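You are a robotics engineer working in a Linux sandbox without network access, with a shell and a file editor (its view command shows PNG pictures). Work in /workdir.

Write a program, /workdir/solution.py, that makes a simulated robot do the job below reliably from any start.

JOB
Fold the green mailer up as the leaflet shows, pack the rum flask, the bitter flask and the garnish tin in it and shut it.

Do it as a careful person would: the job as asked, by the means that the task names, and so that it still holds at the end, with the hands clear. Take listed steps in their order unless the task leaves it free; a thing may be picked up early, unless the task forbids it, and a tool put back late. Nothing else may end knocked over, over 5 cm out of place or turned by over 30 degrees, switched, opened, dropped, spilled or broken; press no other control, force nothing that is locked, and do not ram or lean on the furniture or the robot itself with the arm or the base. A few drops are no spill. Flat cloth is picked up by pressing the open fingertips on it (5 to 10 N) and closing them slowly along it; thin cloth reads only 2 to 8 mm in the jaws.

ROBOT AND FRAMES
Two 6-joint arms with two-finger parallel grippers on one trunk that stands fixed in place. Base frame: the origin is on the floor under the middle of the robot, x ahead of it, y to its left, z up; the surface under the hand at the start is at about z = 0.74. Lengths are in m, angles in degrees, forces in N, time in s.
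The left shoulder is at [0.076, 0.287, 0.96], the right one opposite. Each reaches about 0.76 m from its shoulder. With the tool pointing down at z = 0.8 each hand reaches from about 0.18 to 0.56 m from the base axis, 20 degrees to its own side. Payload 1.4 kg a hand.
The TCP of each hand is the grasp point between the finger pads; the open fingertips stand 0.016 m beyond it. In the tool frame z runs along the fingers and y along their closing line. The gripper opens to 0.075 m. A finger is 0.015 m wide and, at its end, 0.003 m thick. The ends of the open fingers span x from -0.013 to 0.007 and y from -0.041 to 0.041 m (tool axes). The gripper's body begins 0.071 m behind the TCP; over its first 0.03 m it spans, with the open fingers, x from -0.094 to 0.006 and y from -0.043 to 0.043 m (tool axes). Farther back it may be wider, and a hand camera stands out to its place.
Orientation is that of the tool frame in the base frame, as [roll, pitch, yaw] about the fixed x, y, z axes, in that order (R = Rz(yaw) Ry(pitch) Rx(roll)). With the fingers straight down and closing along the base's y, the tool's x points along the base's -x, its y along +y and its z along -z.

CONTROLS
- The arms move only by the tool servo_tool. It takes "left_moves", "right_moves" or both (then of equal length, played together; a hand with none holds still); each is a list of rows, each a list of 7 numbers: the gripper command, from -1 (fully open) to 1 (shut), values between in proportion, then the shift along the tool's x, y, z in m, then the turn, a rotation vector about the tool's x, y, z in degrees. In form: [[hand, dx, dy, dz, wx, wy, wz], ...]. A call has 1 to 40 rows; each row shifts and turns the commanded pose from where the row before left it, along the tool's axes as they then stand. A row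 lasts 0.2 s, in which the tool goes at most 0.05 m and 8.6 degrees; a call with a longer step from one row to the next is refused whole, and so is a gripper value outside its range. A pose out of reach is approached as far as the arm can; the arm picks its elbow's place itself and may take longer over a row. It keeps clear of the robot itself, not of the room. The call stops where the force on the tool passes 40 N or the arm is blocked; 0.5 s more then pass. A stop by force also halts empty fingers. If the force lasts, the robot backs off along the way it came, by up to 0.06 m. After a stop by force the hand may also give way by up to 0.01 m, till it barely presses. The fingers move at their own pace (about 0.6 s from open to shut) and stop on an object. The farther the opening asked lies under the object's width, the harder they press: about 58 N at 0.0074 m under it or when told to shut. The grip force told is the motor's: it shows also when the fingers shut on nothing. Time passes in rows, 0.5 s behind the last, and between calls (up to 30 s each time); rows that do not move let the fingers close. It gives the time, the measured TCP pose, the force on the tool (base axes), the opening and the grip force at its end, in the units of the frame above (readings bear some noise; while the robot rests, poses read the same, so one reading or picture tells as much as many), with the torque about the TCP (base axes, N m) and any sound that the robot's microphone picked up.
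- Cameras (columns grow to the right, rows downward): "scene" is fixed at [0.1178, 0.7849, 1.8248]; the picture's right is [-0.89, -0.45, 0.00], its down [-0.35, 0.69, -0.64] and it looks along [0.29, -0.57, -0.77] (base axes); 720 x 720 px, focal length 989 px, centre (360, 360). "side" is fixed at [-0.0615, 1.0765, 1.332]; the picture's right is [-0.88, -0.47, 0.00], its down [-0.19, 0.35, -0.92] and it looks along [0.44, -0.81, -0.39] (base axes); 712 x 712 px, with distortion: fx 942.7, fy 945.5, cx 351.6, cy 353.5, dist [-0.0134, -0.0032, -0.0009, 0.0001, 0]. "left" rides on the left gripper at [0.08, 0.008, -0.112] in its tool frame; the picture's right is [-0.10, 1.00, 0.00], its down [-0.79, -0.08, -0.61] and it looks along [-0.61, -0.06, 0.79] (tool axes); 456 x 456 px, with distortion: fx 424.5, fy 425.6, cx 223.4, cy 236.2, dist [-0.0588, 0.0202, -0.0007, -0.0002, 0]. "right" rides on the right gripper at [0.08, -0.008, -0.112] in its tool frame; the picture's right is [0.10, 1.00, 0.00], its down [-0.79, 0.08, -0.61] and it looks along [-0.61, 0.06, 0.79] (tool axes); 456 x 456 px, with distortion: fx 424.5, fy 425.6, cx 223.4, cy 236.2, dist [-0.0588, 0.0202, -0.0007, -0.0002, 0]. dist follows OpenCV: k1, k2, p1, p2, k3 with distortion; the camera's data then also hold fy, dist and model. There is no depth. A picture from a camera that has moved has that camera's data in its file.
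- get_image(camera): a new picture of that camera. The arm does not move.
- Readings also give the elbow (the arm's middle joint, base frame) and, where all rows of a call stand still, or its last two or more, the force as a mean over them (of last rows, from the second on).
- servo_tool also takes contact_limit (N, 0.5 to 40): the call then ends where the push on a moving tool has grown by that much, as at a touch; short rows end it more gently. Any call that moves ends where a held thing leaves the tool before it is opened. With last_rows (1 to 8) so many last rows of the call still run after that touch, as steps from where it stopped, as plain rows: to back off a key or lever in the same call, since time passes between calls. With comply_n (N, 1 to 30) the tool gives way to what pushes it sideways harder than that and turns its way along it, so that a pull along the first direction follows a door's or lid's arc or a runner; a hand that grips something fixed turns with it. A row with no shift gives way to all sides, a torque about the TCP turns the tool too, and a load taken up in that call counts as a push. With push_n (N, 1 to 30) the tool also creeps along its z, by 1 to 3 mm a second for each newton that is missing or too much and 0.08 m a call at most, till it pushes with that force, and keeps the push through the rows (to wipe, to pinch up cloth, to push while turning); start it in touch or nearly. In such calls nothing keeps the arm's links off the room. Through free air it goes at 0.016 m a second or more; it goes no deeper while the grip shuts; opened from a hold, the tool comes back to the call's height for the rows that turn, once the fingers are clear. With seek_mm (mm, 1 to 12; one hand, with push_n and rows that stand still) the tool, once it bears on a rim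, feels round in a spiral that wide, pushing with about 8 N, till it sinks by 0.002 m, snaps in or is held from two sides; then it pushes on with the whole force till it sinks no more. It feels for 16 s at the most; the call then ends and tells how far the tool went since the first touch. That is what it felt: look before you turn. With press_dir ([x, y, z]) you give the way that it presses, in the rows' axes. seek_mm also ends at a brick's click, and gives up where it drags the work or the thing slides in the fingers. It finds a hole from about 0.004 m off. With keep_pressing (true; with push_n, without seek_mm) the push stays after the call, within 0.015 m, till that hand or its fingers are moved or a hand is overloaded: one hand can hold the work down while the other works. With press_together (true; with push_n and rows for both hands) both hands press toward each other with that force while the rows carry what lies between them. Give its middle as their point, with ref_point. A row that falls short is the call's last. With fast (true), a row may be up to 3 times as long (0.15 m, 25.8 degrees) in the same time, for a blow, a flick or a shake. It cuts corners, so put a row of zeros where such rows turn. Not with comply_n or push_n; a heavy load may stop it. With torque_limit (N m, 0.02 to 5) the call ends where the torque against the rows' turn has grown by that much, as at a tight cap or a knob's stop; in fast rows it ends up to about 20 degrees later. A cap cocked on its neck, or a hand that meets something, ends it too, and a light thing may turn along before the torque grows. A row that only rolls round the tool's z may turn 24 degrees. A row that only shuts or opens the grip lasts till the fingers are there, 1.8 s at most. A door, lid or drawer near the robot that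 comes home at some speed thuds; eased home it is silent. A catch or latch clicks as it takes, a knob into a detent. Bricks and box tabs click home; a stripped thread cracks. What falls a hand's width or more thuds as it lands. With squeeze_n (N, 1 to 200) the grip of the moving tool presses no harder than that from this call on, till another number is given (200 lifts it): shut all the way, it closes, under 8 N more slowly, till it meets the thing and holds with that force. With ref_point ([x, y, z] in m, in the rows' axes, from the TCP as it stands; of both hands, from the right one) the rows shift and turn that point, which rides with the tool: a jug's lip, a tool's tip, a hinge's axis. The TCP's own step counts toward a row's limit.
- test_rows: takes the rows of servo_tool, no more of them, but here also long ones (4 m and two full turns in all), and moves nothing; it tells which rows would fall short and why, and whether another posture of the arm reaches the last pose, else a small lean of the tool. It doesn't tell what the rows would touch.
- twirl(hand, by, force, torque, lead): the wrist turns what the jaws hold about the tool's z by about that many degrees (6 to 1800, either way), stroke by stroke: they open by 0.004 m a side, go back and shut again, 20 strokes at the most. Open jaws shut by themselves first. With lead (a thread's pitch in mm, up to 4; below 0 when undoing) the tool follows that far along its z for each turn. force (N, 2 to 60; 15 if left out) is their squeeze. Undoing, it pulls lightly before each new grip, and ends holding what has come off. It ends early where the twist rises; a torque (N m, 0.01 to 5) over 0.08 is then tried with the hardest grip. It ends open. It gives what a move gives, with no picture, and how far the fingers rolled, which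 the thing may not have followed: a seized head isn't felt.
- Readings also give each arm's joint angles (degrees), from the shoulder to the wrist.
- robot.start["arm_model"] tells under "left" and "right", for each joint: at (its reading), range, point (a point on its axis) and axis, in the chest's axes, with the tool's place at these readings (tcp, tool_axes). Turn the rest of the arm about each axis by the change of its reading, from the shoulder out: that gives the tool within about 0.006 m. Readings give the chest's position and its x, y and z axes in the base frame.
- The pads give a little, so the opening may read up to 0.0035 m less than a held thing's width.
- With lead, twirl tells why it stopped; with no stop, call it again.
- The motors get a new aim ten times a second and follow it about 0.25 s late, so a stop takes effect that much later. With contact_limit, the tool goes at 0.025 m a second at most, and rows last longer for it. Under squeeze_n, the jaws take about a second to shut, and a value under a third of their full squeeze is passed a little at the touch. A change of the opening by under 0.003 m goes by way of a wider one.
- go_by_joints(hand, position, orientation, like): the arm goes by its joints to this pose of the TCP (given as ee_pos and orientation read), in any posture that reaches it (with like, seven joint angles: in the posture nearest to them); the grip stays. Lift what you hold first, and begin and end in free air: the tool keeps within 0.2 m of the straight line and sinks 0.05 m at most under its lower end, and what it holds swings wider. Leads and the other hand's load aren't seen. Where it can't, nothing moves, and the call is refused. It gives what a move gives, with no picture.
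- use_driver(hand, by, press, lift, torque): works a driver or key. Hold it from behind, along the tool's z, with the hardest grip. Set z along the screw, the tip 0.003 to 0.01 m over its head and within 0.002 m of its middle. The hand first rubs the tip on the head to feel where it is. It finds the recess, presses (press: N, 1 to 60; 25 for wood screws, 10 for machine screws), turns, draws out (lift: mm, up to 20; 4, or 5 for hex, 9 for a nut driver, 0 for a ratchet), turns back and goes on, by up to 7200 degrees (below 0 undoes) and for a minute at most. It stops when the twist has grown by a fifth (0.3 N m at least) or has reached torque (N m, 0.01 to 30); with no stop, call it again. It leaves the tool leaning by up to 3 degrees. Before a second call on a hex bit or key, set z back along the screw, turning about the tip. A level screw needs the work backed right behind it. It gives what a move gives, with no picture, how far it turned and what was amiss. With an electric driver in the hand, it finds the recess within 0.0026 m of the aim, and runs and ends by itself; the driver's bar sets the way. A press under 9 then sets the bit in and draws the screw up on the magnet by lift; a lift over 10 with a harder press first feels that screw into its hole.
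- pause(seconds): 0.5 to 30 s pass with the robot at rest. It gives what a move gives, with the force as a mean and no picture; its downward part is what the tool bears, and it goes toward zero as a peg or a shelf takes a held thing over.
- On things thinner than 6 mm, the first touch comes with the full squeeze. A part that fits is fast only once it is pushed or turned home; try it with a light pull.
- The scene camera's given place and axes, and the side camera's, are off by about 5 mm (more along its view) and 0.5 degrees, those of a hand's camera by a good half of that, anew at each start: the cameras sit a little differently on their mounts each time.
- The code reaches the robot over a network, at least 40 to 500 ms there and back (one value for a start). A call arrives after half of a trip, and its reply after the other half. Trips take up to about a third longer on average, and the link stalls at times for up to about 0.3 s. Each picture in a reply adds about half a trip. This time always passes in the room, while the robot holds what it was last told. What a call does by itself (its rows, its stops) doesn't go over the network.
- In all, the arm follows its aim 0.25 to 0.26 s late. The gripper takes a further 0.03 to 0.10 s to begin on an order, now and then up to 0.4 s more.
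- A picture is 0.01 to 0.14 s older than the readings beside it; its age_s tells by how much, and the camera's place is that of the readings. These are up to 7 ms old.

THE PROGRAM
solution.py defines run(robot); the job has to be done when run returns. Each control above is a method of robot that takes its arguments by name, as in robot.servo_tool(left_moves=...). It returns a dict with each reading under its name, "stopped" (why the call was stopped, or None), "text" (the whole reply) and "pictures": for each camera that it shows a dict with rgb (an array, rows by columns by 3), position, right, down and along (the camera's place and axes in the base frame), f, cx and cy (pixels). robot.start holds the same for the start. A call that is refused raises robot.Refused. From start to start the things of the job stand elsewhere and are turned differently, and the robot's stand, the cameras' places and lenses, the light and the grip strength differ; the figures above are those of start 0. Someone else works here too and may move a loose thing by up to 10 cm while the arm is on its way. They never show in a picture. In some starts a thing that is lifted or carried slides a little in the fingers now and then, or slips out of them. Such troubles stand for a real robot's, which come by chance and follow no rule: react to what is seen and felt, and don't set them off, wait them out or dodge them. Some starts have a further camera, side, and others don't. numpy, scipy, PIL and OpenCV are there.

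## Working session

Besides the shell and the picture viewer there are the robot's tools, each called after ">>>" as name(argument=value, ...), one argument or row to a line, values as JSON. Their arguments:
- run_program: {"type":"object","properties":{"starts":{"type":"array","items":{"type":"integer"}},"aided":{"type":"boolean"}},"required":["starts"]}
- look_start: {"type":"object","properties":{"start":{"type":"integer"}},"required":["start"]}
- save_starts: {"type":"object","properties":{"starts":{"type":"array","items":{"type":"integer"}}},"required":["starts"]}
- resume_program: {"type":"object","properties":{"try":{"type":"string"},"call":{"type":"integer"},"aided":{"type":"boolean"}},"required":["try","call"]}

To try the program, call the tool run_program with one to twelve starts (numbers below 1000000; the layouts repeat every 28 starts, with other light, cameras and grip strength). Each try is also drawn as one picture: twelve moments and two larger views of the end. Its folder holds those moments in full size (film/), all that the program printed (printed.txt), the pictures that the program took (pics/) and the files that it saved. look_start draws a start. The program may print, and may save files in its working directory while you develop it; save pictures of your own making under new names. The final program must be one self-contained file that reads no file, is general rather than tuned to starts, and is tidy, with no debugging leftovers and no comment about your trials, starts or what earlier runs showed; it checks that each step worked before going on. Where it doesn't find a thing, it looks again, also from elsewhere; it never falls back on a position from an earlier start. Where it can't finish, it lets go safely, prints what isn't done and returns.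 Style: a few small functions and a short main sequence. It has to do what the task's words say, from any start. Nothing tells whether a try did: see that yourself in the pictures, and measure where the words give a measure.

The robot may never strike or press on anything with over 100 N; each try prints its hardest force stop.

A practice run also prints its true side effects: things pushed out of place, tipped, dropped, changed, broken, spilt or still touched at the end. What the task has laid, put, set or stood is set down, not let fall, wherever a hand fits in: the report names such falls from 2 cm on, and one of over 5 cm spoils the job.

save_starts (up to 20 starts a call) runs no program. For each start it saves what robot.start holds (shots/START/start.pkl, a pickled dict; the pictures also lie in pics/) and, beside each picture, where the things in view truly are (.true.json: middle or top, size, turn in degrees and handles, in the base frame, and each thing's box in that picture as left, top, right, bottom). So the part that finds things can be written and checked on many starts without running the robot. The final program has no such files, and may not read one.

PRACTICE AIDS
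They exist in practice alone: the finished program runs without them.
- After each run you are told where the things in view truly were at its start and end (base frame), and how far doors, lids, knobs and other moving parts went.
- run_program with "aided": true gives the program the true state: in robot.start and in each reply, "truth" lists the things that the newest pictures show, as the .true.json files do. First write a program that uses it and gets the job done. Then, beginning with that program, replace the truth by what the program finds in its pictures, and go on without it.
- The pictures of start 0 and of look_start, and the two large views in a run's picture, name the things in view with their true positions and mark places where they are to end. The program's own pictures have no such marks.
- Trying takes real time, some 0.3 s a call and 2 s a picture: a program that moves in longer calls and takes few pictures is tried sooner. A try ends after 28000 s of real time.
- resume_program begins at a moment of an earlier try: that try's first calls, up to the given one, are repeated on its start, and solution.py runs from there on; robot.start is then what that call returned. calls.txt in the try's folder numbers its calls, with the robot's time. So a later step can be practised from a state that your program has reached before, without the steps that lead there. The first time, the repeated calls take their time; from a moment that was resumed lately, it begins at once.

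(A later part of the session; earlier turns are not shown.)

>>> run_program(
  starts=[19,6,8,135,112,115,116,119,121,122],
  aided=true,
)

```text
start 19: the program ran to its end; ended at 1572 s after 688 calls; force stops 2, the hardest at 40 N; side effects: none; picture: runs/070_start19/film.png
truly, at the start (base frame, m): green mailer middle [0.485, 0.241, 0.741], turned -112.0 degrees; rum flask middle [0.752, -0.112, 0.76], turned 179.0 degrees; green mailer inside top [0.489, 0.239, 0.743], turned -112.0 degrees; bitter flask middle [0.66, -0.11, 0.76], turned 175.0 degrees; garnish tin middle [0.568, -0.108, 0.759], turned -178.0 degrees; green mailer right front ear middle [0.36, 0.163, 0.741], turned to -0.0 degrees (shut 90.0, open 0.0); green mailer right wall top middle [0.423, 0.089, 0.741], turned to 0.0 degrees (shut 90.0, open 0.0); green mailer right outer wall middle [0.436, 0.121, 0.741], turned to -0.0 degrees (shut 90.0, open 0.0); green mailer right inner wall middle [0.41, 0.057, 0.741], turned to 0.0 degrees (shut 90.0, open 0.0); green mailer front wall middle [0.404, 0.274, 0.741], turned to 0.0 degrees (shut 90.0, open 0.0); green mailer right back ear middle [0.52, 0.097, 0.741], turned to 0.0 degrees (shut 90.0, open 0.0); green mailer back wall middle [0.567, 0.208, 0.741], turned to -0.0 degrees (shut 90.0, open 0.0); green mailer left front ear middle [0.451, 0.385, 0.741], turned to -0.0 degrees (shut 90.0, open 0.0); green mailer right lid wing middle [0.605, 0.073, 0.741], turned to 0.0 degrees (shut 90.0, open 0.0); goods board middle [0.66, -0.11, 0.745], turned 89.0 degrees; green mailer left outer wall middle [0.535, 0.361, 0.741], turned to -0.0 degrees (shut 90.0, open 0.0)
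truly, at the end (base frame, m): green mailer middle [0.427, 0.164, 0.741], turned -61.0 degrees; rum flask middle [0.432, 0.17, 0.753], turned 119.0 degrees; green mailer inside top [0.43, 0.165, 0.743], turned -61.0 degrees; bitter flask middle [0.46, 0.119, 0.753], turned 118.0 degrees; garnish tin middle [0.404, 0.224, 0.752], turned 117.0 degrees; green mailer right front ear middle [0.443, 0.063, 0.774], turned to 89.5 degrees (shut 90.0, open 0.0); green mailer right wall top middle [0.473, 0.08, 0.805], turned to 81.3 degrees (shut 90.0, open 0.0); green mailer right lid wing middle [0.466, 0.086, 0.792], turned to 90.1 degrees (shut 90.0, open 0.0); green mailer left wall top middle [0.381, 0.247, 0.805], turned to 89.0 degrees (shut 90.0, open 0.0); green mailer right outer wall middle [0.475, 0.077, 0.773], turned to 89.6 degrees (shut 90.0, open 0.0); green mailer right inner wall middle [0.471, 0.084, 0.775], turned to 98.0 degrees (shut 90.0, open 0.0); green mailer left front ear middle [0.35, 0.23, 0.774], turned to 89.5 degrees (shut 90.0, open 0.0); green mailer left outer wall middle [0.379, 0.25, 0.773], turned to 89.6 degrees (shut 90.0, open 0.0); green mailer left lid wing middle [0.382, 0.238, 0.792], turned to 90.8 degrees (shut 90.0, open 0.0); goods board middle [0.66, -0.11, 0.745], turned 89.0 degrees; green mailer left inner wall middle [0.382, 0.243, 0.774], turned to 90.3 degrees (shut 90.0, open 0.0)
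truly, parts that move: green mailer right front ear turns from 90 (shut) to 0 (open) degrees: -0 at the start, -0 to 162.3 on the way, 89.5 at the end; green mailer right wall top turns from 90 (shut) to 0 (open) degrees: 0 at the start, -0.1 to 97.9 on the way, 81.3 at the end; green mailer right outer wall turns from 90 (shut) to 0 (open) degrees: -0 at the start, -0 to 90.4 on the way, 89.6 at the end; green mailer right inner wall turns from 90 (shut) to 0 (open) degrees: 0 at the start, 0 to 110.3 on the way, 98 at the end; green mailer front wall turns from 90 (shut) to 0 (open) degrees: 0 at the start, 0 to 89.3 on the way, 83.8 at the end; green mailer right back ear turns from 90 (shut) to 0 (open) degrees: 0 at the start, -57.5 to 162.9 on the way, 89.5 at the end; green mailer back wall turns from 90 (shut) to 0 (open) degrees: -0 at the start, -0.1 to 156.7 on the way, 91 at the end; green mailer left front ear turns from 90 (shut) to 0 (open) degrees: -0 at the start, -0 to 163.9 on the way, 89.5 at the end
While trying to crease the front wall: stopped in row 5 (left hand): the force on the tool passed its limit at 40 N (the readings are from after the stop); the commanded pose is now the measured one.
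While trying to crease the front wall: stopped in row 4 (left hand): the force on the tool passed its limit at 40 N (the readings are from after the stop); the commanded pose is now the measured one.

start 6: the program ran to its end; ended at 1027 s after 553 calls; force stops 1, the hardest at 40 N; side effects: none; picture: runs/070_start6/film.png
truly, at the start (base frame, m): green mailer middle [0.396, -0.02, 0.741], turned -69.0 degrees; rum flask middle [0.341, -0.348, 0.76], turned -26.0 degrees; green mailer inside top [0.399, -0.019, 0.743], turned -69.0 degrees; bitter flask middle [0.424, -0.388, 0.76], turned -30.0 degrees; garnish tin middle [0.506, -0.429, 0.759], turned -23.0 degrees; green mailer front wall middle [0.313, -0.051, 0.741], turned to 0.0 degrees (shut 90.0, open 0.0); green mailer left front ear middle [0.272, 0.062, 0.741], turned to -0.0 degrees (shut 90.0, open 0.0); goods board middle [0.424, -0.388, 0.745], turned -116.0 degrees; green mailer left outer wall middle [0.35, 0.101, 0.741], turned to -0.0 degrees (shut 90.0, open 0.0); green mailer right front ear middle [0.357, -0.163, 0.741], turned to -0.0 degrees (shut 90.0, open 0.0); green mailer left wall top middle [0.338, 0.134, 0.741], turned to 0.0 degrees (shut 90.0, open 0.0); green mailer left inner wall middle [0.326, 0.166, 0.741], turned to 0.0 degrees (shut 90.0, open 0.0); green mailer right outer wall middle [0.441, -0.142, 0.741], turned to -0.0 degrees (shut 90.0, open 0.0); green mailer back wall middle [0.478, 0.01, 0.741], turned to -0.0 degrees (shut 90.0, open 0.0); green mailer left back ear middle [0.435, 0.122, 0.741], turned to 0.0 degrees (shut 90.0, open 0.0); green mailer right inner wall middle [0.465, -0.207, 0.741], turned to 0.0 degrees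 (shut 90.0, open 0.0)
truly, at the end (base frame, m): green mailer middle [0.38, 0.16, 0.741], turned -61.0 degrees; rum flask middle [0.355, 0.208, 0.753], turned -61.0 degrees; green mailer inside top [0.383, 0.162, 0.743], turned -61.0 degrees; bitter flask middle [0.409, 0.112, 0.753], turned -62.0 degrees; garnish tin middle [0.506, -0.429, 0.759], turned -23.0 degrees; green mailer left lid wing middle [0.378, 0.285, 0.86], turned to 0.3 degrees (shut 90.0, open 0.0); goods board middle [0.424, -0.388, 0.745], turned -116.0 degrees; green mailer left wall top middle [0.334, 0.243, 0.805], turned to 89.3 degrees (shut 90.0, open 0.0); green mailer left back ear middle [0.362, 0.259, 0.772], turned to 89.5 degrees (shut 90.0, open 0.0); green mailer left outer wall middle [0.332, 0.246, 0.773], turned to 89.5 degrees (shut 90.0, open 0.0); green mailer left inner wall middle [0.335, 0.24, 0.774], turned to 90.0 degrees (shut 90.0, open 0.0); green mailer left front ear middle [0.305, 0.228, 0.772], turned to 89.5 degrees (shut 90.0, open 0.0); green mailer tuck flap middle [0.434, 0.19, 0.942], turned to -1.7 degrees (shut 90.0, open 0.0); green mailer lid middle [0.431, 0.189, 0.859], turned to 0.6 degrees (shut 90.0, open 0.0); green mailer right front ear middle [0.397, 0.061, 0.772], turned to 89.5 degrees (shut 90.0, open 0.0); green mailer back wall middle [0.43, 0.188, 0.773], turned to 88.4 degrees (shut 90.0, open 0.0)
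truly, parts that move: green mailer front wall turns from 90 (shut) to 0 (open) degrees: 0 at the start, 0 to 89.2 on the way, 88.7 at the end; green mailer left front ear turns from 90 (shut) to 0 (open) degrees: -0 at the start, -0 to 169.4 on the way, 89.5 at the end; green mailer left outer wall turns from 90 (shut) to 0 (open) degrees: -0 at the start, -0.1 to 90.4 on the way, 89.5 at the end; green mailer right front ear turns from 90 (shut) to 0 (open) degrees: -0 at the start, -0 to 159.9 on the way, 89.5 at the end; green mailer left wall top turns from 90 (shut) to 0 (open) degrees: 0 at the start, -0.1 to 98.3 on the way, 89.3 at the end; green mailer left inner wall turns from 90 (shut) to 0 (open) degrees: 0 at the start, 0 to 110.3 on the way, 90 at the end; green mailer right outer wall turns from 90 (shut) to 0 (open) degrees: -0 at the start, -0 to 90.4 on the way, 89.6 at the end; green mailer back wall turns from 90 (shut) to 0 (open) degrees: -0 at the start, -0.1 to 120 on the way, 88.4 at the end
While trying to raise the back wall: stopped in row 5 (left hand): the force on the tool passed its limit at 40 N (the readings are from after the stop); the commanded pose is now the measured one.
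While trying to pack the goods: the garnish tin has moved.
While trying to pack the goods: the garnish tin has moved.
While trying to pack the goods: the garnish tin has moved.
While trying to pack the goods: the garnish tin has moved.
While trying to pack the goods: the garnish tin has moved.
TROUBLE 14 could not pack the goods

start 8: the program ran to its end; ended at 1243 s after 606 calls; force stops 0; side effects: none; picture: runs/070_start8/film.png
truly, at the start (base frame, m): green mailer middle [0.469, 0.047, 0.741], turned 117.0 degrees; rum flask middle [0.662, -0.298, 0.76], turned 165.0 degrees; green mailer inside top [0.466, 0.046, 0.743], turned 117.0 degrees; bitter flask middle [0.573, -0.274, 0.76], turned 161.0 degrees; garnish tin middle [0.484, -0.25, 0.759], turned 168.0 degrees; green mailer right lid wing middle [0.264, 0.067, 0.741], turned to 0.0 degrees (shut 90.0, open 0.0); green mailer lid middle [0.314, -0.031, 0.741], turned to -0.0 degrees (shut 90.0, open 0.0); green mailer right back ear middle [0.338, 0.115, 0.741], turned to 0.0 degrees (shut 90.0, open 0.0); green mailer tuck flap middle [0.24, -0.068, 0.741], turned to -0.0 degrees (shut 90.0, open 0.0); green mailer back wall middle [0.391, 0.008, 0.741], turned to -0.0 degrees (shut 90.0, open 0.0); green mailer left lid wing middle [0.363, -0.13, 0.741], turned to 0.0 degrees (shut 90.0, open 0.0); green mailer right outer wall middle [0.411, 0.163, 0.741], turned to -0.0 degrees (shut 90.0, open 0.0); green mailer right wall top middle [0.395, 0.195, 0.741], turned to 0.0 degrees (shut 90.0, open 0.0); green mailer right inner wall middle [0.38, 0.225, 0.741], turned to 0.0 degrees (shut 90.0, open 0.0); green mailer left back ear middle [0.446, -0.099, 0.741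], turned to 0.0 degrees (shut 90.0, open 0.0); green mailer right front ear middle [0.493, 0.193, 0.741], turned to -0.0 degrees (shut 90.0, open 0.0)
truly, at the end (base frame, m): green mailer middle [0.401, 0.165, 0.741], turned -58.0 degrees; rum flask middle [0.376, 0.217, 0.753], turned 121.0 degrees; green mailer inside top [0.405, 0.167, 0.743], turned -58.0 degrees; bitter flask middle [0.44, 0.116, 0.753], turned 124.0 degrees; garnish tin middle [0.398, 0.161, 0.752], turned 120.0 degrees; goods board middle [0.573, -0.274, 0.745], turned 75.0 degrees; green mailer right front ear middle [0.422, 0.066, 0.774], turned to 89.5 degrees (shut 90.0, open 0.0); green mailer right wall top middle [0.452, 0.084, 0.805], turned to 86.7 degrees (shut 90.0, open 0.0); green mailer right outer wall middle [0.454, 0.082, 0.773], turned to 89.6 degrees (shut 90.0, open 0.0); green mailer right inner wall middle [0.45, 0.088, 0.774], turned to 92.6 degrees (shut 90.0, open 0.0); green mailer right lid wing middle [0.448, 0.092, 0.78], turned to 91.5 degrees (shut 90.0, open 0.0); green mailer front wall middle [0.351, 0.133, 0.773], turned to 83.8 degrees (shut 90.0, open 0.0); green mailer tuck flap middle [0.355, 0.136, 0.773], turned to 89.0 degrees (shut 90.0, open 0.0); green mailer right back ear middle [0.478, 0.101, 0.771], turned to 89.5 degrees (shut 90.0, open 0.0)
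truly, parts that move: green mailer right lid wing turns from 90 (shut) to 0 (open) degrees: 0 at the start, -0.1 to 168.8 on the way, 91.5 at the end; green mailer lid turns from 90 (shut) to 0 (open) degrees: -0 at the start, -0.2 to 90.3 on the way, 90.3 at the end; green mailer right back ear turns from 90 (shut) to 0 (open) degrees: 0 at the start, -56 to 163.2 on the way, 89.5 at the end; green mailer tuck flap turns from 90 (shut) to 0 (open) degrees: -0 at the start, -19.9 to 124.5 on the way, 89 at the end; green mailer back wall turns from 90 (shut) to 0 (open) degrees: -0 at the start, -0.1 to 156.3 on the way, 91.2 at the end; green mailer left lid wing turns from 90 (shut) to 0 (open) degrees: 0 at the start, -0.7 to 165.1 on the way, 89 at the end; green mailer right outer wall turns from 90 (shut) to 0 (open) degrees: -0 at the start, -0 to 90.4 on the way, 89.6 at the end; green mailer right wall top turns from 90 (shut) to 0 (open) degrees: 0 at the start, -0.2 to 97.7 on the way, 86.7 at the end
While trying to fold the right front ear in: an arm fell short of its aim.

start 135: the program ran to its end; ended at 1007 s after 527 calls; force stops 0; side effects: none; picture: runs/070_start135/film.png
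truly, at the start (base frame, m): green mailer middle [0.43, 0.259, 0.741], turned -86.0 degrees; rum flask middle [0.395, -0.161, 0.76], turned 20.0 degrees; green mailer inside top [0.434, 0.259, 0.743], turned -86.0 degrees; bitter flask middle [0.482, -0.13, 0.76], turned 16.0 degrees; garnish tin middle [0.569, -0.099, 0.759], turned 23.0 degrees; green mailer front wall middle [0.342, 0.252, 0.741], turned to 0.0 degrees (shut 90.0, open 0.0); green mailer right front ear middle [0.353, 0.133, 0.741], turned to -0.0 degrees (shut 90.0, open 0.0); green mailer right outer wall middle [0.44, 0.129, 0.741], turned to -0.0 degrees (shut 90.0, open 0.0); green mailer right wall top middle [0.442, 0.095, 0.741], turned to 0.0 degrees (shut 90.0, open 0.0); green mailer right inner wall middle [0.445, 0.06, 0.741], turned to 0.0 degrees (shut 90.0, open 0.0); green mailer left front ear middle [0.335, 0.372, 0.741], turned to -0.0 degrees (shut 90.0, open 0.0); green mailer back wall middle [0.518, 0.266, 0.741], turned to -0.0 degrees (shut 90.0, open 0.0); green mailer right back ear middle [0.525, 0.146, 0.741], turned to 0.0 degrees (shut 90.0, open 0.0); green mailer left outer wall middle [0.42, 0.389, 0.741], turned to -0.0 degrees (shut 90.0, open 0.0); green mailer left wall top middle [0.418, 0.423, 0.741], turned to 0.0 degrees (shut 90.0, open 0.0); green mailer left back ear middle [0.507, 0.385, 0.741], turned to 0.0 degrees (shut 90.0, open 0.0)
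truly, at the end (base frame, m): green mailer middle [0.378, 0.16, 0.741], turned -61.0 degrees; rum flask middle [0.35, 0.208, 0.753], turned -60.0 degrees; green mailer inside top [0.381, 0.162, 0.743], turned -61.0 degrees; bitter flask middle [0.405, 0.11, 0.753], turned -62.0 degrees; garnish tin middle [0.569, -0.099, 0.759], turned 23.0 degrees; goods board middle [0.482, -0.13, 0.745], turned -70.0 degrees; green mailer left lid wing middle [0.378, 0.286, 0.86], turned to 0.1 degrees (shut 90.0, open 0.0); green mailer left wall top middle [0.332, 0.243, 0.804], turned to 92.9 degrees (shut 90.0, open 0.0); green mailer left outer wall middle [0.331, 0.246, 0.773], turned to 89.6 degrees (shut 90.0, open 0.0); green mailer left back ear middle [0.361, 0.259, 0.773], turned to 89.5 degrees (shut 90.0, open 0.0); green mailer left inner wall middle [0.334, 0.24, 0.773], turned to 86.4 degrees (shut 90.0, open 0.0); green mailer left front ear middle [0.304, 0.228, 0.772], turned to 89.5 degrees (shut 90.0, open 0.0); green mailer right front ear middle [0.395, 0.061, 0.772], turned to 89.5 degrees (shut 90.0, open 0.0); green mailer right wall top middle [0.424, 0.076, 0.804], turned to 90.5 degrees (shut 90.0, open 0.0); green mailer right outer wall middle [0.425, 0.073, 0.773], turned to 89.5 degrees (shut 90.0, open 0.0); green mailer right inner wall middle [0.422, 0.08, 0.773], turned to 88.9 degrees (shut 90.0, open 0.0)
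truly, parts that move: green mailer front wall turns from 90 (shut) to 0 (open) degrees: 0 at the start, 0 to 89.6 on the way, 88.7 at the end; green mailer right front ear turns from 90 (shut) to 0 (open) degrees: -0 at the start, -0 to 161.7 on the way, 89.5 at the end; green mailer right outer wall turns from 90 (shut) to 0 (open) degrees: -0 at the start, -0 to 90.4 on the way, 89.5 at the end; green mailer right wall top turns from 90 (shut) to 0 (open) degrees: 0 at the start, 0 to 98.8 on the way, 90.5 at the end; green mailer right inner wall turns from 90 (shut) to 0 (open) degrees: 0 at the start, 0 to 109.4 on the way, 88.9 at the end; green mailer left front ear turns from 90 (shut) to 0 (open) degrees: -0 at the start, -0 to 164.6 on the way, 89.5 at the end; green mailer back wall turns from 90 (shut) to 0 (open) degrees: -0 at the start, -0 to 156.7 on the way, 87.7 at the end; green mailer right back ear turns from 90 (shut) to 0 (open) degrees: 0 at the start, -57.5 to 162.1 on the way, 89.5 at the end
While trying to pack the goods: an arm fell short of its aim.
While trying to pack the goods: an arm fell short of its aim.
While trying to pack the goods: an arm fell short of its aim.
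While trying to pack the goods: an arm fell short of its aim.
While trying to pack the goods: an arm fell short of its aim.
TROUBLE 14 could not pack the goods

start 112: the program ran to its end; ended at 1263 s after 573 calls; force stops 2, the hardest at 40 N; side effects: none; picture: runs/070_start112/film.png
truly, at the start (base frame, m): green mailer middle [0.439, 0.19, 0.741], turned -125.0 degrees; rum flask middle [0.498, -0.172, 0.76], turned 4.0 degrees; green mailer inside top [0.442, 0.188, 0.743], turned -125.0 degrees; bitter flask middle [0.59, -0.165, 0.76], turned 0.0 degrees; garnish tin middle [0.682, -0.159, 0.759], turned 7.0 degrees; green mailer front wall middle [0.367, 0.24, 0.741], turned to 0.0 degrees (shut 90.0, open 0.0); green mailer right front ear middle [0.299, 0.141, 0.741], turned to -0.0 degrees (shut 90.0, open 0.0); green mailer right outer wall middle [0.365, 0.084, 0.741], turned to -0.0 degrees (shut 90.0, open 0.0); green mailer right wall top middle [0.345, 0.055, 0.741], turned to 0.0 degrees (shut 90.0, open 0.0); green mailer left front ear middle [0.436, 0.338, 0.741], turned to -0.0 degrees (shut 90.0, open 0.0); green mailer right inner wall middle [0.326, 0.027, 0.741], turned to 0.0 degrees (shut 90.0, open 0.0); green mailer back wall middle [0.511, 0.14, 0.741], turned to -0.0 degrees (shut 90.0, open 0.0); green mailer right back ear middle [0.442, 0.043, 0.741], turned to 0.0 degrees (shut 90.0, open 0.0); green mailer left outer wall middle [0.513, 0.297, 0.741], turned to -0.0 degrees (shut 90.0, open 0.0); green mailer left wall top middle [0.532, 0.326, 0.741], turned to 0.0 degrees (shut 90.0, open 0.0); green mailer left back ear middle [0.578, 0.24, 0.741], turned to 0.0 degrees (shut 90.0,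 open 0.0)
truly, at the end (base frame, m): green mailer middle [0.39, 0.162, 0.741], turned -61.0 degrees; rum flask middle [0.364, 0.217, 0.753], turned -59.0 degrees; green mailer inside top [0.393, 0.164, 0.743], turned -61.0 degrees; bitter flask middle [0.418, 0.113, 0.753], turned -62.0 degrees; garnish tin middle [0.399, 0.168, 0.752], turned 118.0 degrees; goods board middle [0.59, -0.165, 0.745], turned -86.0 degrees; green mailer right front ear middle [0.405, 0.063, 0.774], turned to 89.5 degrees (shut 90.0, open 0.0); green mailer right wall top middle [0.435, 0.079, 0.804], turned to 91.9 degrees (shut 90.0, open 0.0); green mailer left wall top middle [0.344, 0.246, 0.804], turned to 92.5 degrees (shut 90.0, open 0.0); green mailer right outer wall middle [0.437, 0.076, 0.773], turned to 89.6 degrees (shut 90.0, open 0.0); green mailer left outer wall middle [0.342, 0.249, 0.773], turned to 89.6 degrees (shut 90.0, open 0.0); green mailer left front ear middle [0.314, 0.229, 0.774], turned to 89.5 degrees (shut 90.0, open 0.0); green mailer right inner wall middle [0.433, 0.082, 0.773], turned to 87.5 degrees (shut 90.0, open 0.0); green mailer right lid wing middle [0.432, 0.087, 0.779], turned to 91.5 degrees (shut 90.0, open 0.0); green mailer left inner wall middle [0.346, 0.243, 0.773], turned to 86.8 degrees (shut 90.0, open 0.0); green mailer left back ear middle [0.371, 0.261, 0.771], turned to 89.5 degrees (shut 90.0, open 0.0)
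truly, parts that move: green mailer front wall turns from 90 (shut) to 0 (open) degrees: 0 at the start, 0 to 89.4 on the way, 84.6 at the end; green mailer right front ear turns from 90 (shut) to 0 (open) degrees: -0 at the start, -0 to 158.8 on the way, 89.5 at the end; green mailer right outer wall turns from 90 (shut) to 0 (open) degrees: -0 at the start, -0 to 90.4 on the way, 89.6 at the end; green mailer right wall top turns from 90 (shut) to 0 (open) degrees: 0 at the start, -0.1 to 97.5 on the way, 91.9 at the end; green mailer left front ear turns from 90 (shut) to 0 (open) degrees: -0 at the start, -0 to 167.4 on the way, 89.5 at the end; green mailer right inner wall turns from 90 (shut) to 0 (open) degrees: 0 at the start, 0 to 109.5 on the way, 87.5 at the end; green mailer back wall turns from 90 (shut) to 0 (open) degrees: -0 at the start, -0.5 to 156.8 on the way, 91.2 at the end; green mailer right back ear turns from 90 (shut) to 0 (open) degrees: 0 at the start, -57.7 to 163.9 on the way, 89.5 at the end
While trying to crease the front wall: stopped in row 4 (left hand): the force on the tool passed its limit at 40 N (the readings are from after the stop); the commanded pose is now the measured one.
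While trying to raise the back wall: stopped in row 5 (left hand): the force on the tool passed its limit at 40 N (the readings are from after the stop); the commanded pose is now the measured one.

start 115: the program ran to its end; ended at 1198 s after 553 calls; force stops 0; side effects: none; picture: runs/070_start115/film.png
truly, at the start (base frame, m): green mailer middle [0.349, 0.117, 0.741], turned -96.0 degrees; rum flask middle [0.448, -0.361, 0.76], turned 114.0 degrees; green mailer inside top [0.353, 0.116, 0.743], turned -96.0 degrees; bitter flask middle [0.41, -0.277, 0.76], turned 110.0 degrees; garnish tin middle [0.372, -0.194, 0.759], turned 117.0 degrees; green mailer right front ear middle [0.25, 0.007, 0.741], turned to -0.0 degrees (shut 90.0, open 0.0); goods board middle [0.41, -0.277, 0.745], turned 24.0 degrees; green mailer front wall middle [0.262, 0.126, 0.741], turned to 0.0 degrees (shut 90.0, open 0.0); green mailer right outer wall middle [0.335, -0.012, 0.741], turned to -0.0 degrees (shut 90.0, open 0.0); green mailer right wall top middle [0.331, -0.047, 0.741], turned to 0.0 degrees (shut 90.0, open 0.0); green mailer right inner wall middle [0.328, -0.081, 0.741], turned to 0.0 degrees (shut 90.0, open 0.0); green mailer right back ear middle [0.422, -0.012, 0.741], turned to 0.0 degrees (shut 90.0, open 0.0); green mailer back wall middle [0.437, 0.107, 0.741], turned to -0.0 degrees (shut 90.0, open 0.0); green mailer left front ear middle [0.276, 0.245, 0.741], turned to -0.0 degrees (shut 90.0, open 0.0); green mailer left outer wall middle [0.363, 0.246, 0.741], turned to -0.0 degrees (shut 90.0, open 0.0); green mailer right lid wing middle [0.511, -0.012, 0.741], turned to 0.0 degrees (shut 90.0, open 0.0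)
truly, at the end (base frame, m): green mailer middle [0.386, 0.156, 0.741], turned -61.0 degrees; rum flask middle [0.362, 0.213, 0.753], turned 117.0 degrees; green mailer inside top [0.389, 0.158, 0.743], turned -61.0 degrees; bitter flask middle [0.42, 0.109, 0.753], turned 119.0 degrees; garnish tin middle [0.39, 0.16, 0.752], turned 118.0 degrees; goods board middle [0.41, -0.278, 0.745], turned 24.0 degrees; green mailer left wall top middle [0.34, 0.24, 0.805], turned to 89.8 degrees (shut 90.0, open 0.0); green mailer left outer wall middle [0.338, 0.243, 0.773], turned to 89.6 degrees (shut 90.0, open 0.0); green mailer left back ear middle [0.367, 0.254, 0.771], turned to 89.5 degrees (shut 90.0, open 0.0); green mailer left front ear middle [0.31, 0.223, 0.774], turned to 89.5 degrees (shut 90.0, open 0.0); green mailer left inner wall middle [0.342, 0.236, 0.774], turned to 89.5 degrees (shut 90.0, open 0.0); green mailer left lid wing middle [0.344, 0.233, 0.78], turned to 89.8 degrees (shut 90.0, open 0.0); green mailer right front ear middle [0.401, 0.056, 0.774], turned to 89.5 degrees (shut 90.0, open 0.0); green mailer right wall top middle [0.431, 0.073, 0.805], turned to 83.0 degrees (shut 90.0, open 0.0); green mailer right outer wall middle [0.433, 0.07, 0.773], turned to 89.6 degrees (shut 90.0, open 0.0); green mailer right inner wall middle [0.43, 0.076, 0.774], turned to 96.3 degrees (shut 90.0, open 0.0)
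truly, parts that move: green mailer right front ear turns from 90 (shut) to 0 (open) degrees: -0 at the start, -0 to 165.7 on the way, 89.5 at the end; green mailer front wall turns from 90 (shut) to 0 (open) degrees: 0 at the start, 0 to 89.4 on the way, 84 at the end; green mailer right outer wall turns from 90 (shut) to 0 (open) degrees: -0 at the start, -0 to 90.4 on the way, 89.6 at the end; green mailer right wall top turns from 90 (shut) to 0 (open) degrees: 0 at the start, -0.1 to 97.8 on the way, 83 at the end; green mailer right inner wall turns from 90 (shut) to 0 (open) degrees: 0 at the start, -0.1 to 108.5 on the way, 96.3 at the end; green mailer right back ear turns from 90 (shut) to 0 (open) degrees: 0 at the start, -58.1 to 164.8 on the way, 89.5 at the end; green mailer back wall turns from 90 (shut) to 0 (open) degrees: -0 at the start, -0.5 to 156.9 on the way, 91.2 at the end; green mailer left front ear turns from 90 (shut) to 0 (open) degrees: -0 at the start, -0 to 162.6 on the way, 89.5 at the end

start 116: the program ran to its end; ended at 1241 s after 554 calls; force stops 0; side effects: none; picture: runs/070_start116/film.png
truly, at the start (base frame, m): green mailer middle [0.481, 0.122, 0.741], turned -76.0 degrees; rum flask middle [0.515, -0.404, 0.76], turned 73.0 degrees; green mailer inside top [0.485, 0.123, 0.743], turned -76.0 degrees; bitter flask middle [0.542, -0.316, 0.76], turned 69.0 degrees; garnish tin middle [0.569, -0.228, 0.759], turned 76.0 degrees; green mailer front wall middle [0.396, 0.101, 0.741], turned to 0.0 degrees (shut 90.0, open 0.0); green mailer right front ear middle [0.426, -0.015, 0.741], turned to -0.0 degrees (shut 90.0, open 0.0); green mailer left front ear middle [0.368, 0.217, 0.741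], turned to -0.0 degrees (shut 90.0, open 0.0); green mailer right outer wall middle [0.513, -0.004, 0.741], turned to -0.0 degrees (shut 90.0, open 0.0); green mailer left outer wall middle [0.45, 0.248, 0.741], turned to -0.0 degrees (shut 90.0, open 0.0); green mailer right wall top middle [0.521, -0.038, 0.741], turned to 0.0 degrees (shut 90.0, open 0.0); green mailer left wall top middle [0.441, 0.282, 0.741], turned to 0.0 degrees (shut 90.0, open 0.0); green mailer right inner wall middle [0.529, -0.071, 0.741], turned to 0.0 degrees (shut 90.0, open 0.0); green mailer back wall middle [0.567, 0.143, 0.741], turned to -0.0 degrees (shut 90.0, open 0.0); green mailer left inner wall middle [0.433, 0.315, 0.741], turned to 0.0 degrees (shut 90.0, open 0.0); green mailer right back ear middle [0.594, 0.027, 0.741], turned to 0.0 degrees (shut 90.0, open 0.0)
truly, at the end (base frame, m): green mailer middle [0.393, 0.17, 0.741], turned -62.0 degrees; rum flask middle [0.362, 0.222, 0.753], turned 117.0 degrees; green mailer inside top [0.397, 0.172, 0.743], turned -62.0 degrees; bitter flask middle [0.42, 0.118, 0.753], turned 119.0 degrees; garnish tin middle [0.391, 0.169, 0.752], turned 117.0 degrees; goods board middle [0.542, -0.316, 0.745], turned -17.0 degrees; green mailer left wall top middle [0.349, 0.254, 0.804], turned to 92.1 degrees (shut 90.0, open 0.0); green mailer left outer wall middle [0.348, 0.257, 0.773], turned to 89.6 degrees (shut 90.0, open 0.0); green mailer left front ear middle [0.319, 0.238, 0.774], turned to 89.5 degrees (shut 90.0, open 0.0); green mailer left inner wall middle [0.351, 0.251, 0.773], turned to 87.2 degrees (shut 90.0, open 0.0); green mailer left back ear middle [0.377, 0.268, 0.771], turned to 89.5 degrees (shut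 90.0, open 0.0); green mailer left lid wing middle [0.354, 0.248, 0.779], turned to 89.0 degrees (shut 90.0, open 0.0); green mailer right front ear middle [0.407, 0.07, 0.774], turned to 89.5 degrees (shut 90.0, open 0.0); green mailer right wall top middle [0.438, 0.086, 0.805], turned to 87.5 degrees (shut 90.0, open 0.0); green mailer right outer wall middle [0.439, 0.083, 0.773], turned to 89.6 degrees (shut 90.0, open 0.0); green mailer right inner wall middle [0.436, 0.089, 0.774], turned to 91.8 degrees (shut 90.0, open 0.0)
truly, parts that move: green mailer front wall turns from 90 (shut) to 0 (open) degrees: 0 at the start, 0 to 89.2 on the way, 84.4 at the end; green mailer right front ear turns from 90 (shut) to 0 (open) degrees: -0 at the start, -0 to 159.9 on the way, 89.5 at the end; green mailer left front ear turns from 90 (shut) to 0 (open) degrees: -0 at the start, -0 to 167.3 on the way, 89.5 at the end; green mailer right outer wall turns from 90 (shut) to 0 (open) degrees: -0 at the start, -0 to 90.4 on the way, 89.6 at the end; green mailer left outer wall turns from 90 (shut) to 0 (open) degrees: -0 at the start, -0.4 to 90.4 on the way, 89.6 at the end; green mailer right wall top turns from 90 (shut) to 0 (open) degrees: 0 at the start, -0.1 to 97.4 on the way, 87.5 at the end; green mailer left wall top turns from 90 (shut) to 0 (open) degrees: 0 at the start, -0.1 to 98.2 on the way, 92.1 at the end; green mailer right inner wall turns from 90 (shut) to 0 (open) degrees: 0 at the start, -0.1 to 108.1 on the way, 91.8 at the end

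start 119: the program ran to its end; ended at 289 s after 168 calls; force stops 5, the hardest at 45 N; side effects: none; picture: runs/070_start119/film.png
truly, at the start (base frame, m): green mailer middle [0.339, 0.252, 0.741], turned -80.0 degrees; rum flask middle [0.513, -0.299, 0.76], turned 100.0 degrees; green mailer inside top [0.343, 0.252, 0.743], turned -80.0 degrees; bitter flask middle [0.496, -0.209, 0.76], turned 96.0 degrees; garnish tin middle [0.479, -0.118, 0.759], turned 103.0 degrees; green mailer right front ear middle [0.274, 0.119, 0.741], turned to -0.0 degrees (shut 90.0, open 0.0); green mailer front wall middle [0.253, 0.237, 0.741], turned to 0.0 degrees (shut 90.0, open 0.0); green mailer right outer wall middle [0.361, 0.123, 0.741], turned to -0.0 degrees (shut 90.0, open 0.0); green mailer right wall top middle [0.367, 0.089, 0.741], turned to 0.0 degrees (shut 90.0, open 0.0); green mailer right inner wall middle [0.373, 0.055, 0.741], turned to 0.0 degrees (shut 90.0, open 0.0); green mailer right back ear middle [0.445, 0.148, 0.741], turned to 0.0 degrees (shut 90.0, open 0.0); green mailer back wall middle [0.426, 0.266, 0.741], turned to -0.0 degrees (shut 90.0, open 0.0); green mailer left front ear middle [0.234, 0.355, 0.741], turned to -0.0 degrees (shut 90.0, open 0.0); green mailer left outer wall middle [0.318, 0.38, 0.741], turned to -0.0 degrees (shut 90.0, open 0.0); green mailer right lid wing middle [0.53, 0.172, 0.741], turned to 0.0 degrees (shut 90.0, open 0.0); green mailer left back ear middle [0.405, 0.384, 0.741], turned to 0.0 degrees (shut 90.0, open 0.0)
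truly, at the end (base frame, m): green mailer middle [0.335, 0.251, 0.742], turned -81.0 degrees; rum flask middle [0.513, -0.299, 0.76], turned 100.0 degrees; green mailer inside top [0.339, 0.252, 0.743], turned -81.0 degrees; bitter flask middle [0.496, -0.209, 0.76], turned 96.0 degrees; garnish tin middle [0.479, -0.118, 0.759], turned 103.0 degrees; goods board middle [0.496, -0.209, 0.745], turned 10.0 degrees; green mailer left inner wall middle [0.305, 0.448, 0.742], turned to -0.0 degrees (shut 90.0, open 0.0); green mailer left front ear middle [0.232, 0.356, 0.746], turned to 0.2 degrees (shut 90.0, open 0.0); green mailer left wall top middle [0.31, 0.414, 0.742], turned to -0.0 degrees (shut 90.0, open 0.0); green mailer left outer wall middle [0.316, 0.379, 0.742], turned to 0.3 degrees (shut 90.0, open 0.0); green mailer right inner wall middle [0.365, 0.054, 0.742], turned to -0.0 degrees (shut 90.0, open 0.0); green mailer left back ear middle [0.403, 0.383, 0.742], turned to 0.2 degrees (shut 90.0, open 0.0); green mailer front wall middle [0.249, 0.238, 0.746], turned to 8.9 degrees (shut 90.0, open 0.0); green mailer right wall top middle [0.36, 0.088, 0.742], turned to -0.1 degrees (shut 90.0, open 0.0); green mailer right front ear middle [0.268, 0.119, 0.746], turned to 0.0 degrees (shut 90.0, open 0.0); green mailer right outer wall middle [0.355, 0.122, 0.742], turned to 0.1 degrees (shut 90.0, open 0.0)
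truly, parts that move: green mailer right front ear turns from 90 (shut) to 0 (open) degrees: -0 at the start, -0 to 0.1 on the way, 0 at the end; green mailer front wall turns from 90 (shut) to 0 (open) degrees: 0 at the start, 0 to 10.5 on the way, 8.9 at the end; green mailer right outer wall turns from 90 (shut) to 0 (open) degrees: -0 at the start, -0 to 0.2 on the way, 0.1 at the end; green mailer right wall top turns from 90 (shut) to 0 (open) degrees: 0 at the start, -0.1 to 0 on the way, -0.1 at the end; green mailer right inner wall turns from 90 (shut) to 0 (open) degrees: 0 at the start, 0 to 0 on the way, -0 at the end; green mailer right back ear turns from 90 (shut) to 0 (open) degrees: 0 at the start, 0 to 0.1 on the way, 0.1 at the end; green mailer back wall turns from 90 (shut) to 0 (open) degrees: -0 at the start, -0.7 to -0 on the way, -0.3 at the end; green mailer left front ear turns from 90 (shut) to 0 (open) degrees: -0 at the start, -0 to 0.2 on the way, 0.2 at the end
While trying to crease the front wall: stopped in row 2 (left hand): the force on the tool passed its limit at 45 N (the readings are from after the stop); the commanded pose is now the measured one.
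While trying to crease the front wall: stopped in row 3 (left hand): the force on the tool passed its limit at 44 N (the readings are from after the stop); the commanded pose is now the measured one.
While trying to crease the front wall: stopped in row 4 (left hand): the force on the tool passed its limit at 40 N (the readings are from after the stop); the commanded pose is now the measured one.
While trying to crease the front wall: stopped in row 2 (left hand): the force on the tool passed its limit at 43 N (the readings are from after the stop); the commanded pose is now the measured one.
While trying to crease the front wall: stopped in row 5 (left hand): the force on the tool passed its limit at 42 N (the readings are from after the stop); the commanded pose is now the measured one.
TROUBLE 2 could not crease the front wall

start 121: the program ran to its end; ended at 1348 s after 596 calls; force stops 1, the hardest at 40 N; side effects: gift box right dust is still touched; gift box left dust is still touched; picture: runs/070_start121/film.png
truly, at the start (base frame, m): green mailer middle [0.444, 0.153, 0.741], turned -111.0 degrees; rum flask middle [0.465, -0.206, 0.76], turned 28.0 degrees; green mailer inside top [0.448, 0.152, 0.743], turned -111.0 degrees; bitter flask middle [0.547, -0.164, 0.76], turned 24.0 degrees; garnish tin middle [0.628, -0.121, 0.759], turned 31.0 degrees; green mailer right front ear middle [0.321, 0.071, 0.741], turned to -0.0 degrees (shut 90.0, open 0.0); green mailer front wall middle [0.362, 0.184, 0.741], turned to 0.0 degrees (shut 90.0, open 0.0); green mailer right outer wall middle [0.398, 0.032, 0.741], turned to -0.0 degrees (shut 90.0, open 0.0); green mailer right wall top middle [0.386, -0.001, 0.741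], turned to 0.0 degrees (shut 90.0, open 0.0); green mailer right inner wall middle [0.374, -0.033, 0.741], turned to 0.0 degrees (shut 90.0, open 0.0); green mailer right back ear middle [0.483, 0.011, 0.741], turned to 0.0 degrees (shut 90.0, open 0.0); green mailer left front ear middle [0.405, 0.296, 0.741], turned to -0.0 degrees (shut 90.0, open 0.0); green mailer back wall middle [0.527, 0.122, 0.741], turned to -0.0 degrees (shut 90.0, open 0.0); green mailer left outer wall middle [0.49, 0.275, 0.741], turned to -0.0 degrees (shut 90.0, open 0.0); green mailer left wall top middle [0.502, 0.308, 0.741], turned to 0.0 degrees (shut 90.0, open 0.0); green mailer left back ear middle [0.567, 0.235, 0.741], turned to 0.0 degrees (shut 90.0, open 0.0)
truly, at the end (base frame, m): green mailer middle [0.233, 0.111, 0.719], turned -90.0 degrees; rum flask middle [0.218, 0.18, 0.724], turned 90.0 degrees; green mailer inside top [0.236, 0.111, 0.722], turned -90.0 degrees; bitter flask middle [0.218, 0.062, 0.724], turned -90.0 degrees; garnish tin middle [0.217, 0.126, 0.722], turned 90.0 degrees; goods board middle [0.547, -0.164, 0.745], turned -62.0 degrees; green mailer right lid wing middle [0.202, 0.023, 0.829], turned to 87.7 degrees (shut 90.0, open 0.0); green mailer right back ear middle [0.247, 0.016, 0.759], turned to 89.5 degrees (shut 90.0, open 0.0); green mailer right wall top middle [0.204, 0.016, 0.775], turned to 81.7 degrees (shut 90.0, open 0.0); green mailer right outer wall middle [0.219, 0.013, 0.747], turned to 89.6 degrees (shut 90.0, open 0.0); green mailer left lid wing middle [0.202, 0.198, 0.829], turned to 90.5 degrees (shut 90.0, open 0.0); green mailer right inner wall middle [0.218, 0.02, 0.748], turned to 97.6 degrees (shut 90.0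, open 0.0); green mailer left wall top middle [0.204, 0.207, 0.775], turned to 94.0 degrees (shut 90.0, open 0.0); green mailer right front ear middle [0.19, 0.016, 0.732], turned to 89.5 degrees (shut 90.0, open 0.0); green mailer left back ear middle [0.247, 0.206, 0.76], turned to 89.5 degrees (shut 90.0, open 0.0); green mailer left outer wall middle [0.219, 0.21, 0.747], turned to 89.6 degrees (shut 90.0, open 0.0)
truly, parts that move: green mailer right front ear turns from 90 (shut) to 0 (open) degrees: -0 at the start, -0 to 164.8 on the way, 89.5 at the end; green mailer front wall turns from 90 (shut) to 0 (open) degrees: 0 at the start, 0 to 89.3 on the way, 88.2 at the end; green mailer right outer wall turns from 90 (shut) to 0 (open) degrees: -0 at the start, -0 to 90.4 on the way, 89.6 at the end; green mailer right wall top turns from 90 (shut) to 0 (open) degrees: 0 at the start, 0 to 98.9 on the way, 81.7 at the end; green mailer right inner wall turns from 90 (shut) to 0 (open) degrees: 0 at the start, 0 to 107.8 on the way, 97.6 at the end; green mailer right back ear turns from 90 (shut) to 0 (open) degrees: 0 at the start, -58.1 to 162.2 on the way, 89.5 at the end; green mailer left front ear turns from 90 (shut) to 0 (open) degrees: -0 at the start, -0 to 163.3 on the way, 89.5 at the end; green mailer back wall turns from 90 (shut) to 0 (open) degrees: -0 at the start, -0.3 to 156.8 on the way, 90.7 at the end
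While trying to shut the lid: stopped in row 9 (left hand): the force on the tool passed its limit at 40 N (the readings are from after the stop); the commanded pose is now the measured one.
While trying to shut the lid: the mailer is not clearly in view.
TROUBLE 18 the mailer is not clearly in view

start 122: the program ran to its end; ended at 1216 s after 552 calls; force stops 1, the hardest at 40 N; side effects: none; picture: runs/070_start122/film.png
truly, at the start (base frame, m): green mailer middle [0.383, 0.12, 0.741], turned -52.0 degrees; rum flask middle [0.667, -0.275, 0.76], turned -171.0 degrees; green mailer inside top [0.386, 0.122, 0.743], turned -52.0 degrees; bitter flask middle [0.576, -0.289, 0.76], turned -175.0 degrees; garnish tin middle [0.485, -0.303, 0.759], turned -168.0 degrees; green mailer front wall middle [0.314, 0.066, 0.741], turned to 0.0 degrees (shut 90.0, open 0.0); green mailer left front ear middle [0.241, 0.161, 0.741], turned to -0.0 degrees (shut 90.0, open 0.0); green mailer right front ear middle [0.388, -0.028, 0.741], turned to -0.0 degrees (shut 90.0, open 0.0); green mailer left outer wall middle [0.303, 0.222, 0.741], turned to -0.0 degrees (shut 90.0, open 0.0); green mailer right outer wall middle [0.463, 0.017, 0.741], turned to -0.0 degrees (shut 90.0, open 0.0); green mailer left wall top middle [0.282, 0.25, 0.741], turned to -0.0 degrees (shut 90.0, open 0.0); green mailer back wall middle [0.452, 0.174, 0.741], turned to -0.0 degrees (shut 90.0, open 0.0); green mailer right wall top middle [0.484, -0.01, 0.741], turned to 0.0 degrees (shut 90.0, open 0.0); green mailer left inner wall middle [0.261, 0.277, 0.741], turned to 0.0 degrees (shut 90.0, open 0.0); green mailer left back ear middle [0.378,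 0.268, 0.741], turned to 0.0 degrees (shut 90.0, open 0.0); green mailer right inner wall middle [0.505, -0.037, 0.741], turned to 0.0 degrees (shut 90.0, open 0.0)
truly, at the end (base frame, m): green mailer middle [0.384, 0.157, 0.741], turned -62.0 degrees; rum flask middle [0.376, 0.159, 0.753], turned -62.0 degrees; green mailer inside top [0.388, 0.159, 0.743], turned -62.0 degrees; bitter flask middle [0.348, 0.208, 0.753], turned -62.0 degrees; garnish tin middle [0.411, 0.113, 0.752], turned -62.0 degrees; goods board middle [0.577, -0.29, 0.745], turned 99.0 degrees; green mailer left wall top middle [0.34, 0.242, 0.805], turned to 86.8 degrees (shut 90.0, open 0.0); green mailer left outer wall middle [0.339, 0.244, 0.773], turned to 89.6 degrees (shut 90.0, open 0.0); green mailer left front ear middle [0.31, 0.225, 0.774], turned to 89.5 degrees (shut 90.0, open 0.0); green mailer left back ear middle [0.368, 0.256, 0.771], turned to 89.5 degrees (shut 90.0, open 0.0); green mailer left inner wall middle [0.342, 0.238, 0.774], turned to 92.5 degrees (shut 90.0, open 0.0); green mailer left lid wing middle [0.345, 0.234, 0.78], turned to 90.7 degrees (shut 90.0, open 0.0); green mailer right front ear middle [0.398, 0.057, 0.774], turned to 89.5 degrees (shut 90.0, open 0.0); green mailer right wall top middle [0.429, 0.073, 0.805], turned to 85.5 degrees (shut 90.0, open 0.0); green mailer right outer wall middle [0.43, 0.07, 0.773], turned to 89.6 degrees (shut 90.0, open 0.0); green mailer right inner wall middle [0.427, 0.076, 0.774], turned to 93.8 degrees (shut 90.0, open 0.0)
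truly, parts that move: green mailer front wall turns from 90 (shut) to 0 (open) degrees: 0 at the start, 0 to 89.4 on the way, 83.7 at the end; green mailer left front ear turns from 90 (shut) to 0 (open) degrees: -0 at the start, -0 to 163.3 on the way, 89.5 at the end; green mailer right front ear turns from 90 (shut) to 0 (open) degrees: -0 at the start, -0 to 165.8 on the way, 89.5 at the end; green mailer left outer wall turns from 90 (shut) to 0 (open) degrees: -0 at the start, -0.1 to 90.4 on the way, 89.6 at the end; green mailer right outer wall turns from 90 (shut) to 0 (open) degrees: -0 at the start, -0 to 90.4 on the way, 89.6 at the end; green mailer left wall top turns from 90 (shut) to 0 (open) degrees: -0 at the start, -0.1 to 97.7 on the way, 86.8 at the end; green mailer back wall turns from 90 (shut) to 0 (open) degrees: -0 at the start, -0.1 to 157 on the way, 91.2 at the end; green mailer right wall top turns from 90 (shut) to 0 (open) degrees: 0 at the start, -0.1 to 98 on the way, 85.5 at the end
While trying to crease the front wall: stopped in row 8 (left hand): the force on the tool passed its limit at 40 N (the readings are from after the stop); the commanded pose is now the measured one.
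```

```bash
cd /workdir; ls runs | tail -15; wc -l dev/*.py; cat dev/head.txt
```

```text
067_start5
067_start6
067_start8
068_start23
069_start13
070_start112
070_start115
070_start116
070_start119
070_start121
070_start122
070_start135
070_start19
070_start6
070_start8
   113 dev/aid.py
    54 dev/arm0.py
    36 dev/arm1.py
    15 dev/build.py
    26 dev/cal0.py
    33 dev/cal1.py
    26 dev/cal10.py
    19 dev/cal2.py
    40 dev/cal3.py
    29 dev/cal4.py
    24 dev/cal5.py
    18 dev/cal6.py
    17 dev/cal7.py
    21 dev/cal8.py
    42 dev/cal9.py
    45 dev/chk.py
    20 dev/col.py
   167 dev/core.py
    41 dev/des.py
    11 dev/des2.py
    17 dev/des3.py
    80 dev/dry.py
    37 dev/exp.py
   172 dev/eyes.py
    20 dev/far.py
    52 dev/fit0.py
   307 dev/fold.py
    57 dev/goods.py
   204 dev/hold.py
   114 dev/kin.py
    10 dev/lay.py
    18 dev/lay2.py
    21 dev/lk.py
    48 dev/main.py
    39 dev/model.py
   120 dev/pack.py
    18 dev/places.py
    15 dev/probe.py
    17 dev/rp.py
    25 dev/shape.py
    56 dev/srch.py
   386 dev/steps_aided.py
   130 dev/steps_old.py
    18 dev/t.py
     9 dev/t2.py
    18 dev/t3.py
   147 dev/vision.py
    24 dev/vt.py
  2976 total
"""Folds the green mailer, packs the two flasks and the tin in it and shuts it.

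Poses are 4x4 frames in metres. Points on the mailer are in millimetres in its own frame: the origin is under the
middle of its base, x runs to its right and y toward its lid. Angles are in degrees.
"""
import re
from collections import namedtuple
from contextlib import suppress
from itertools import product

import cv2
import numpy as np
from numpy.linalg import inv, norm
from scipy.optimize import least_squares
from scipy.spatial.transform import Rotation
```

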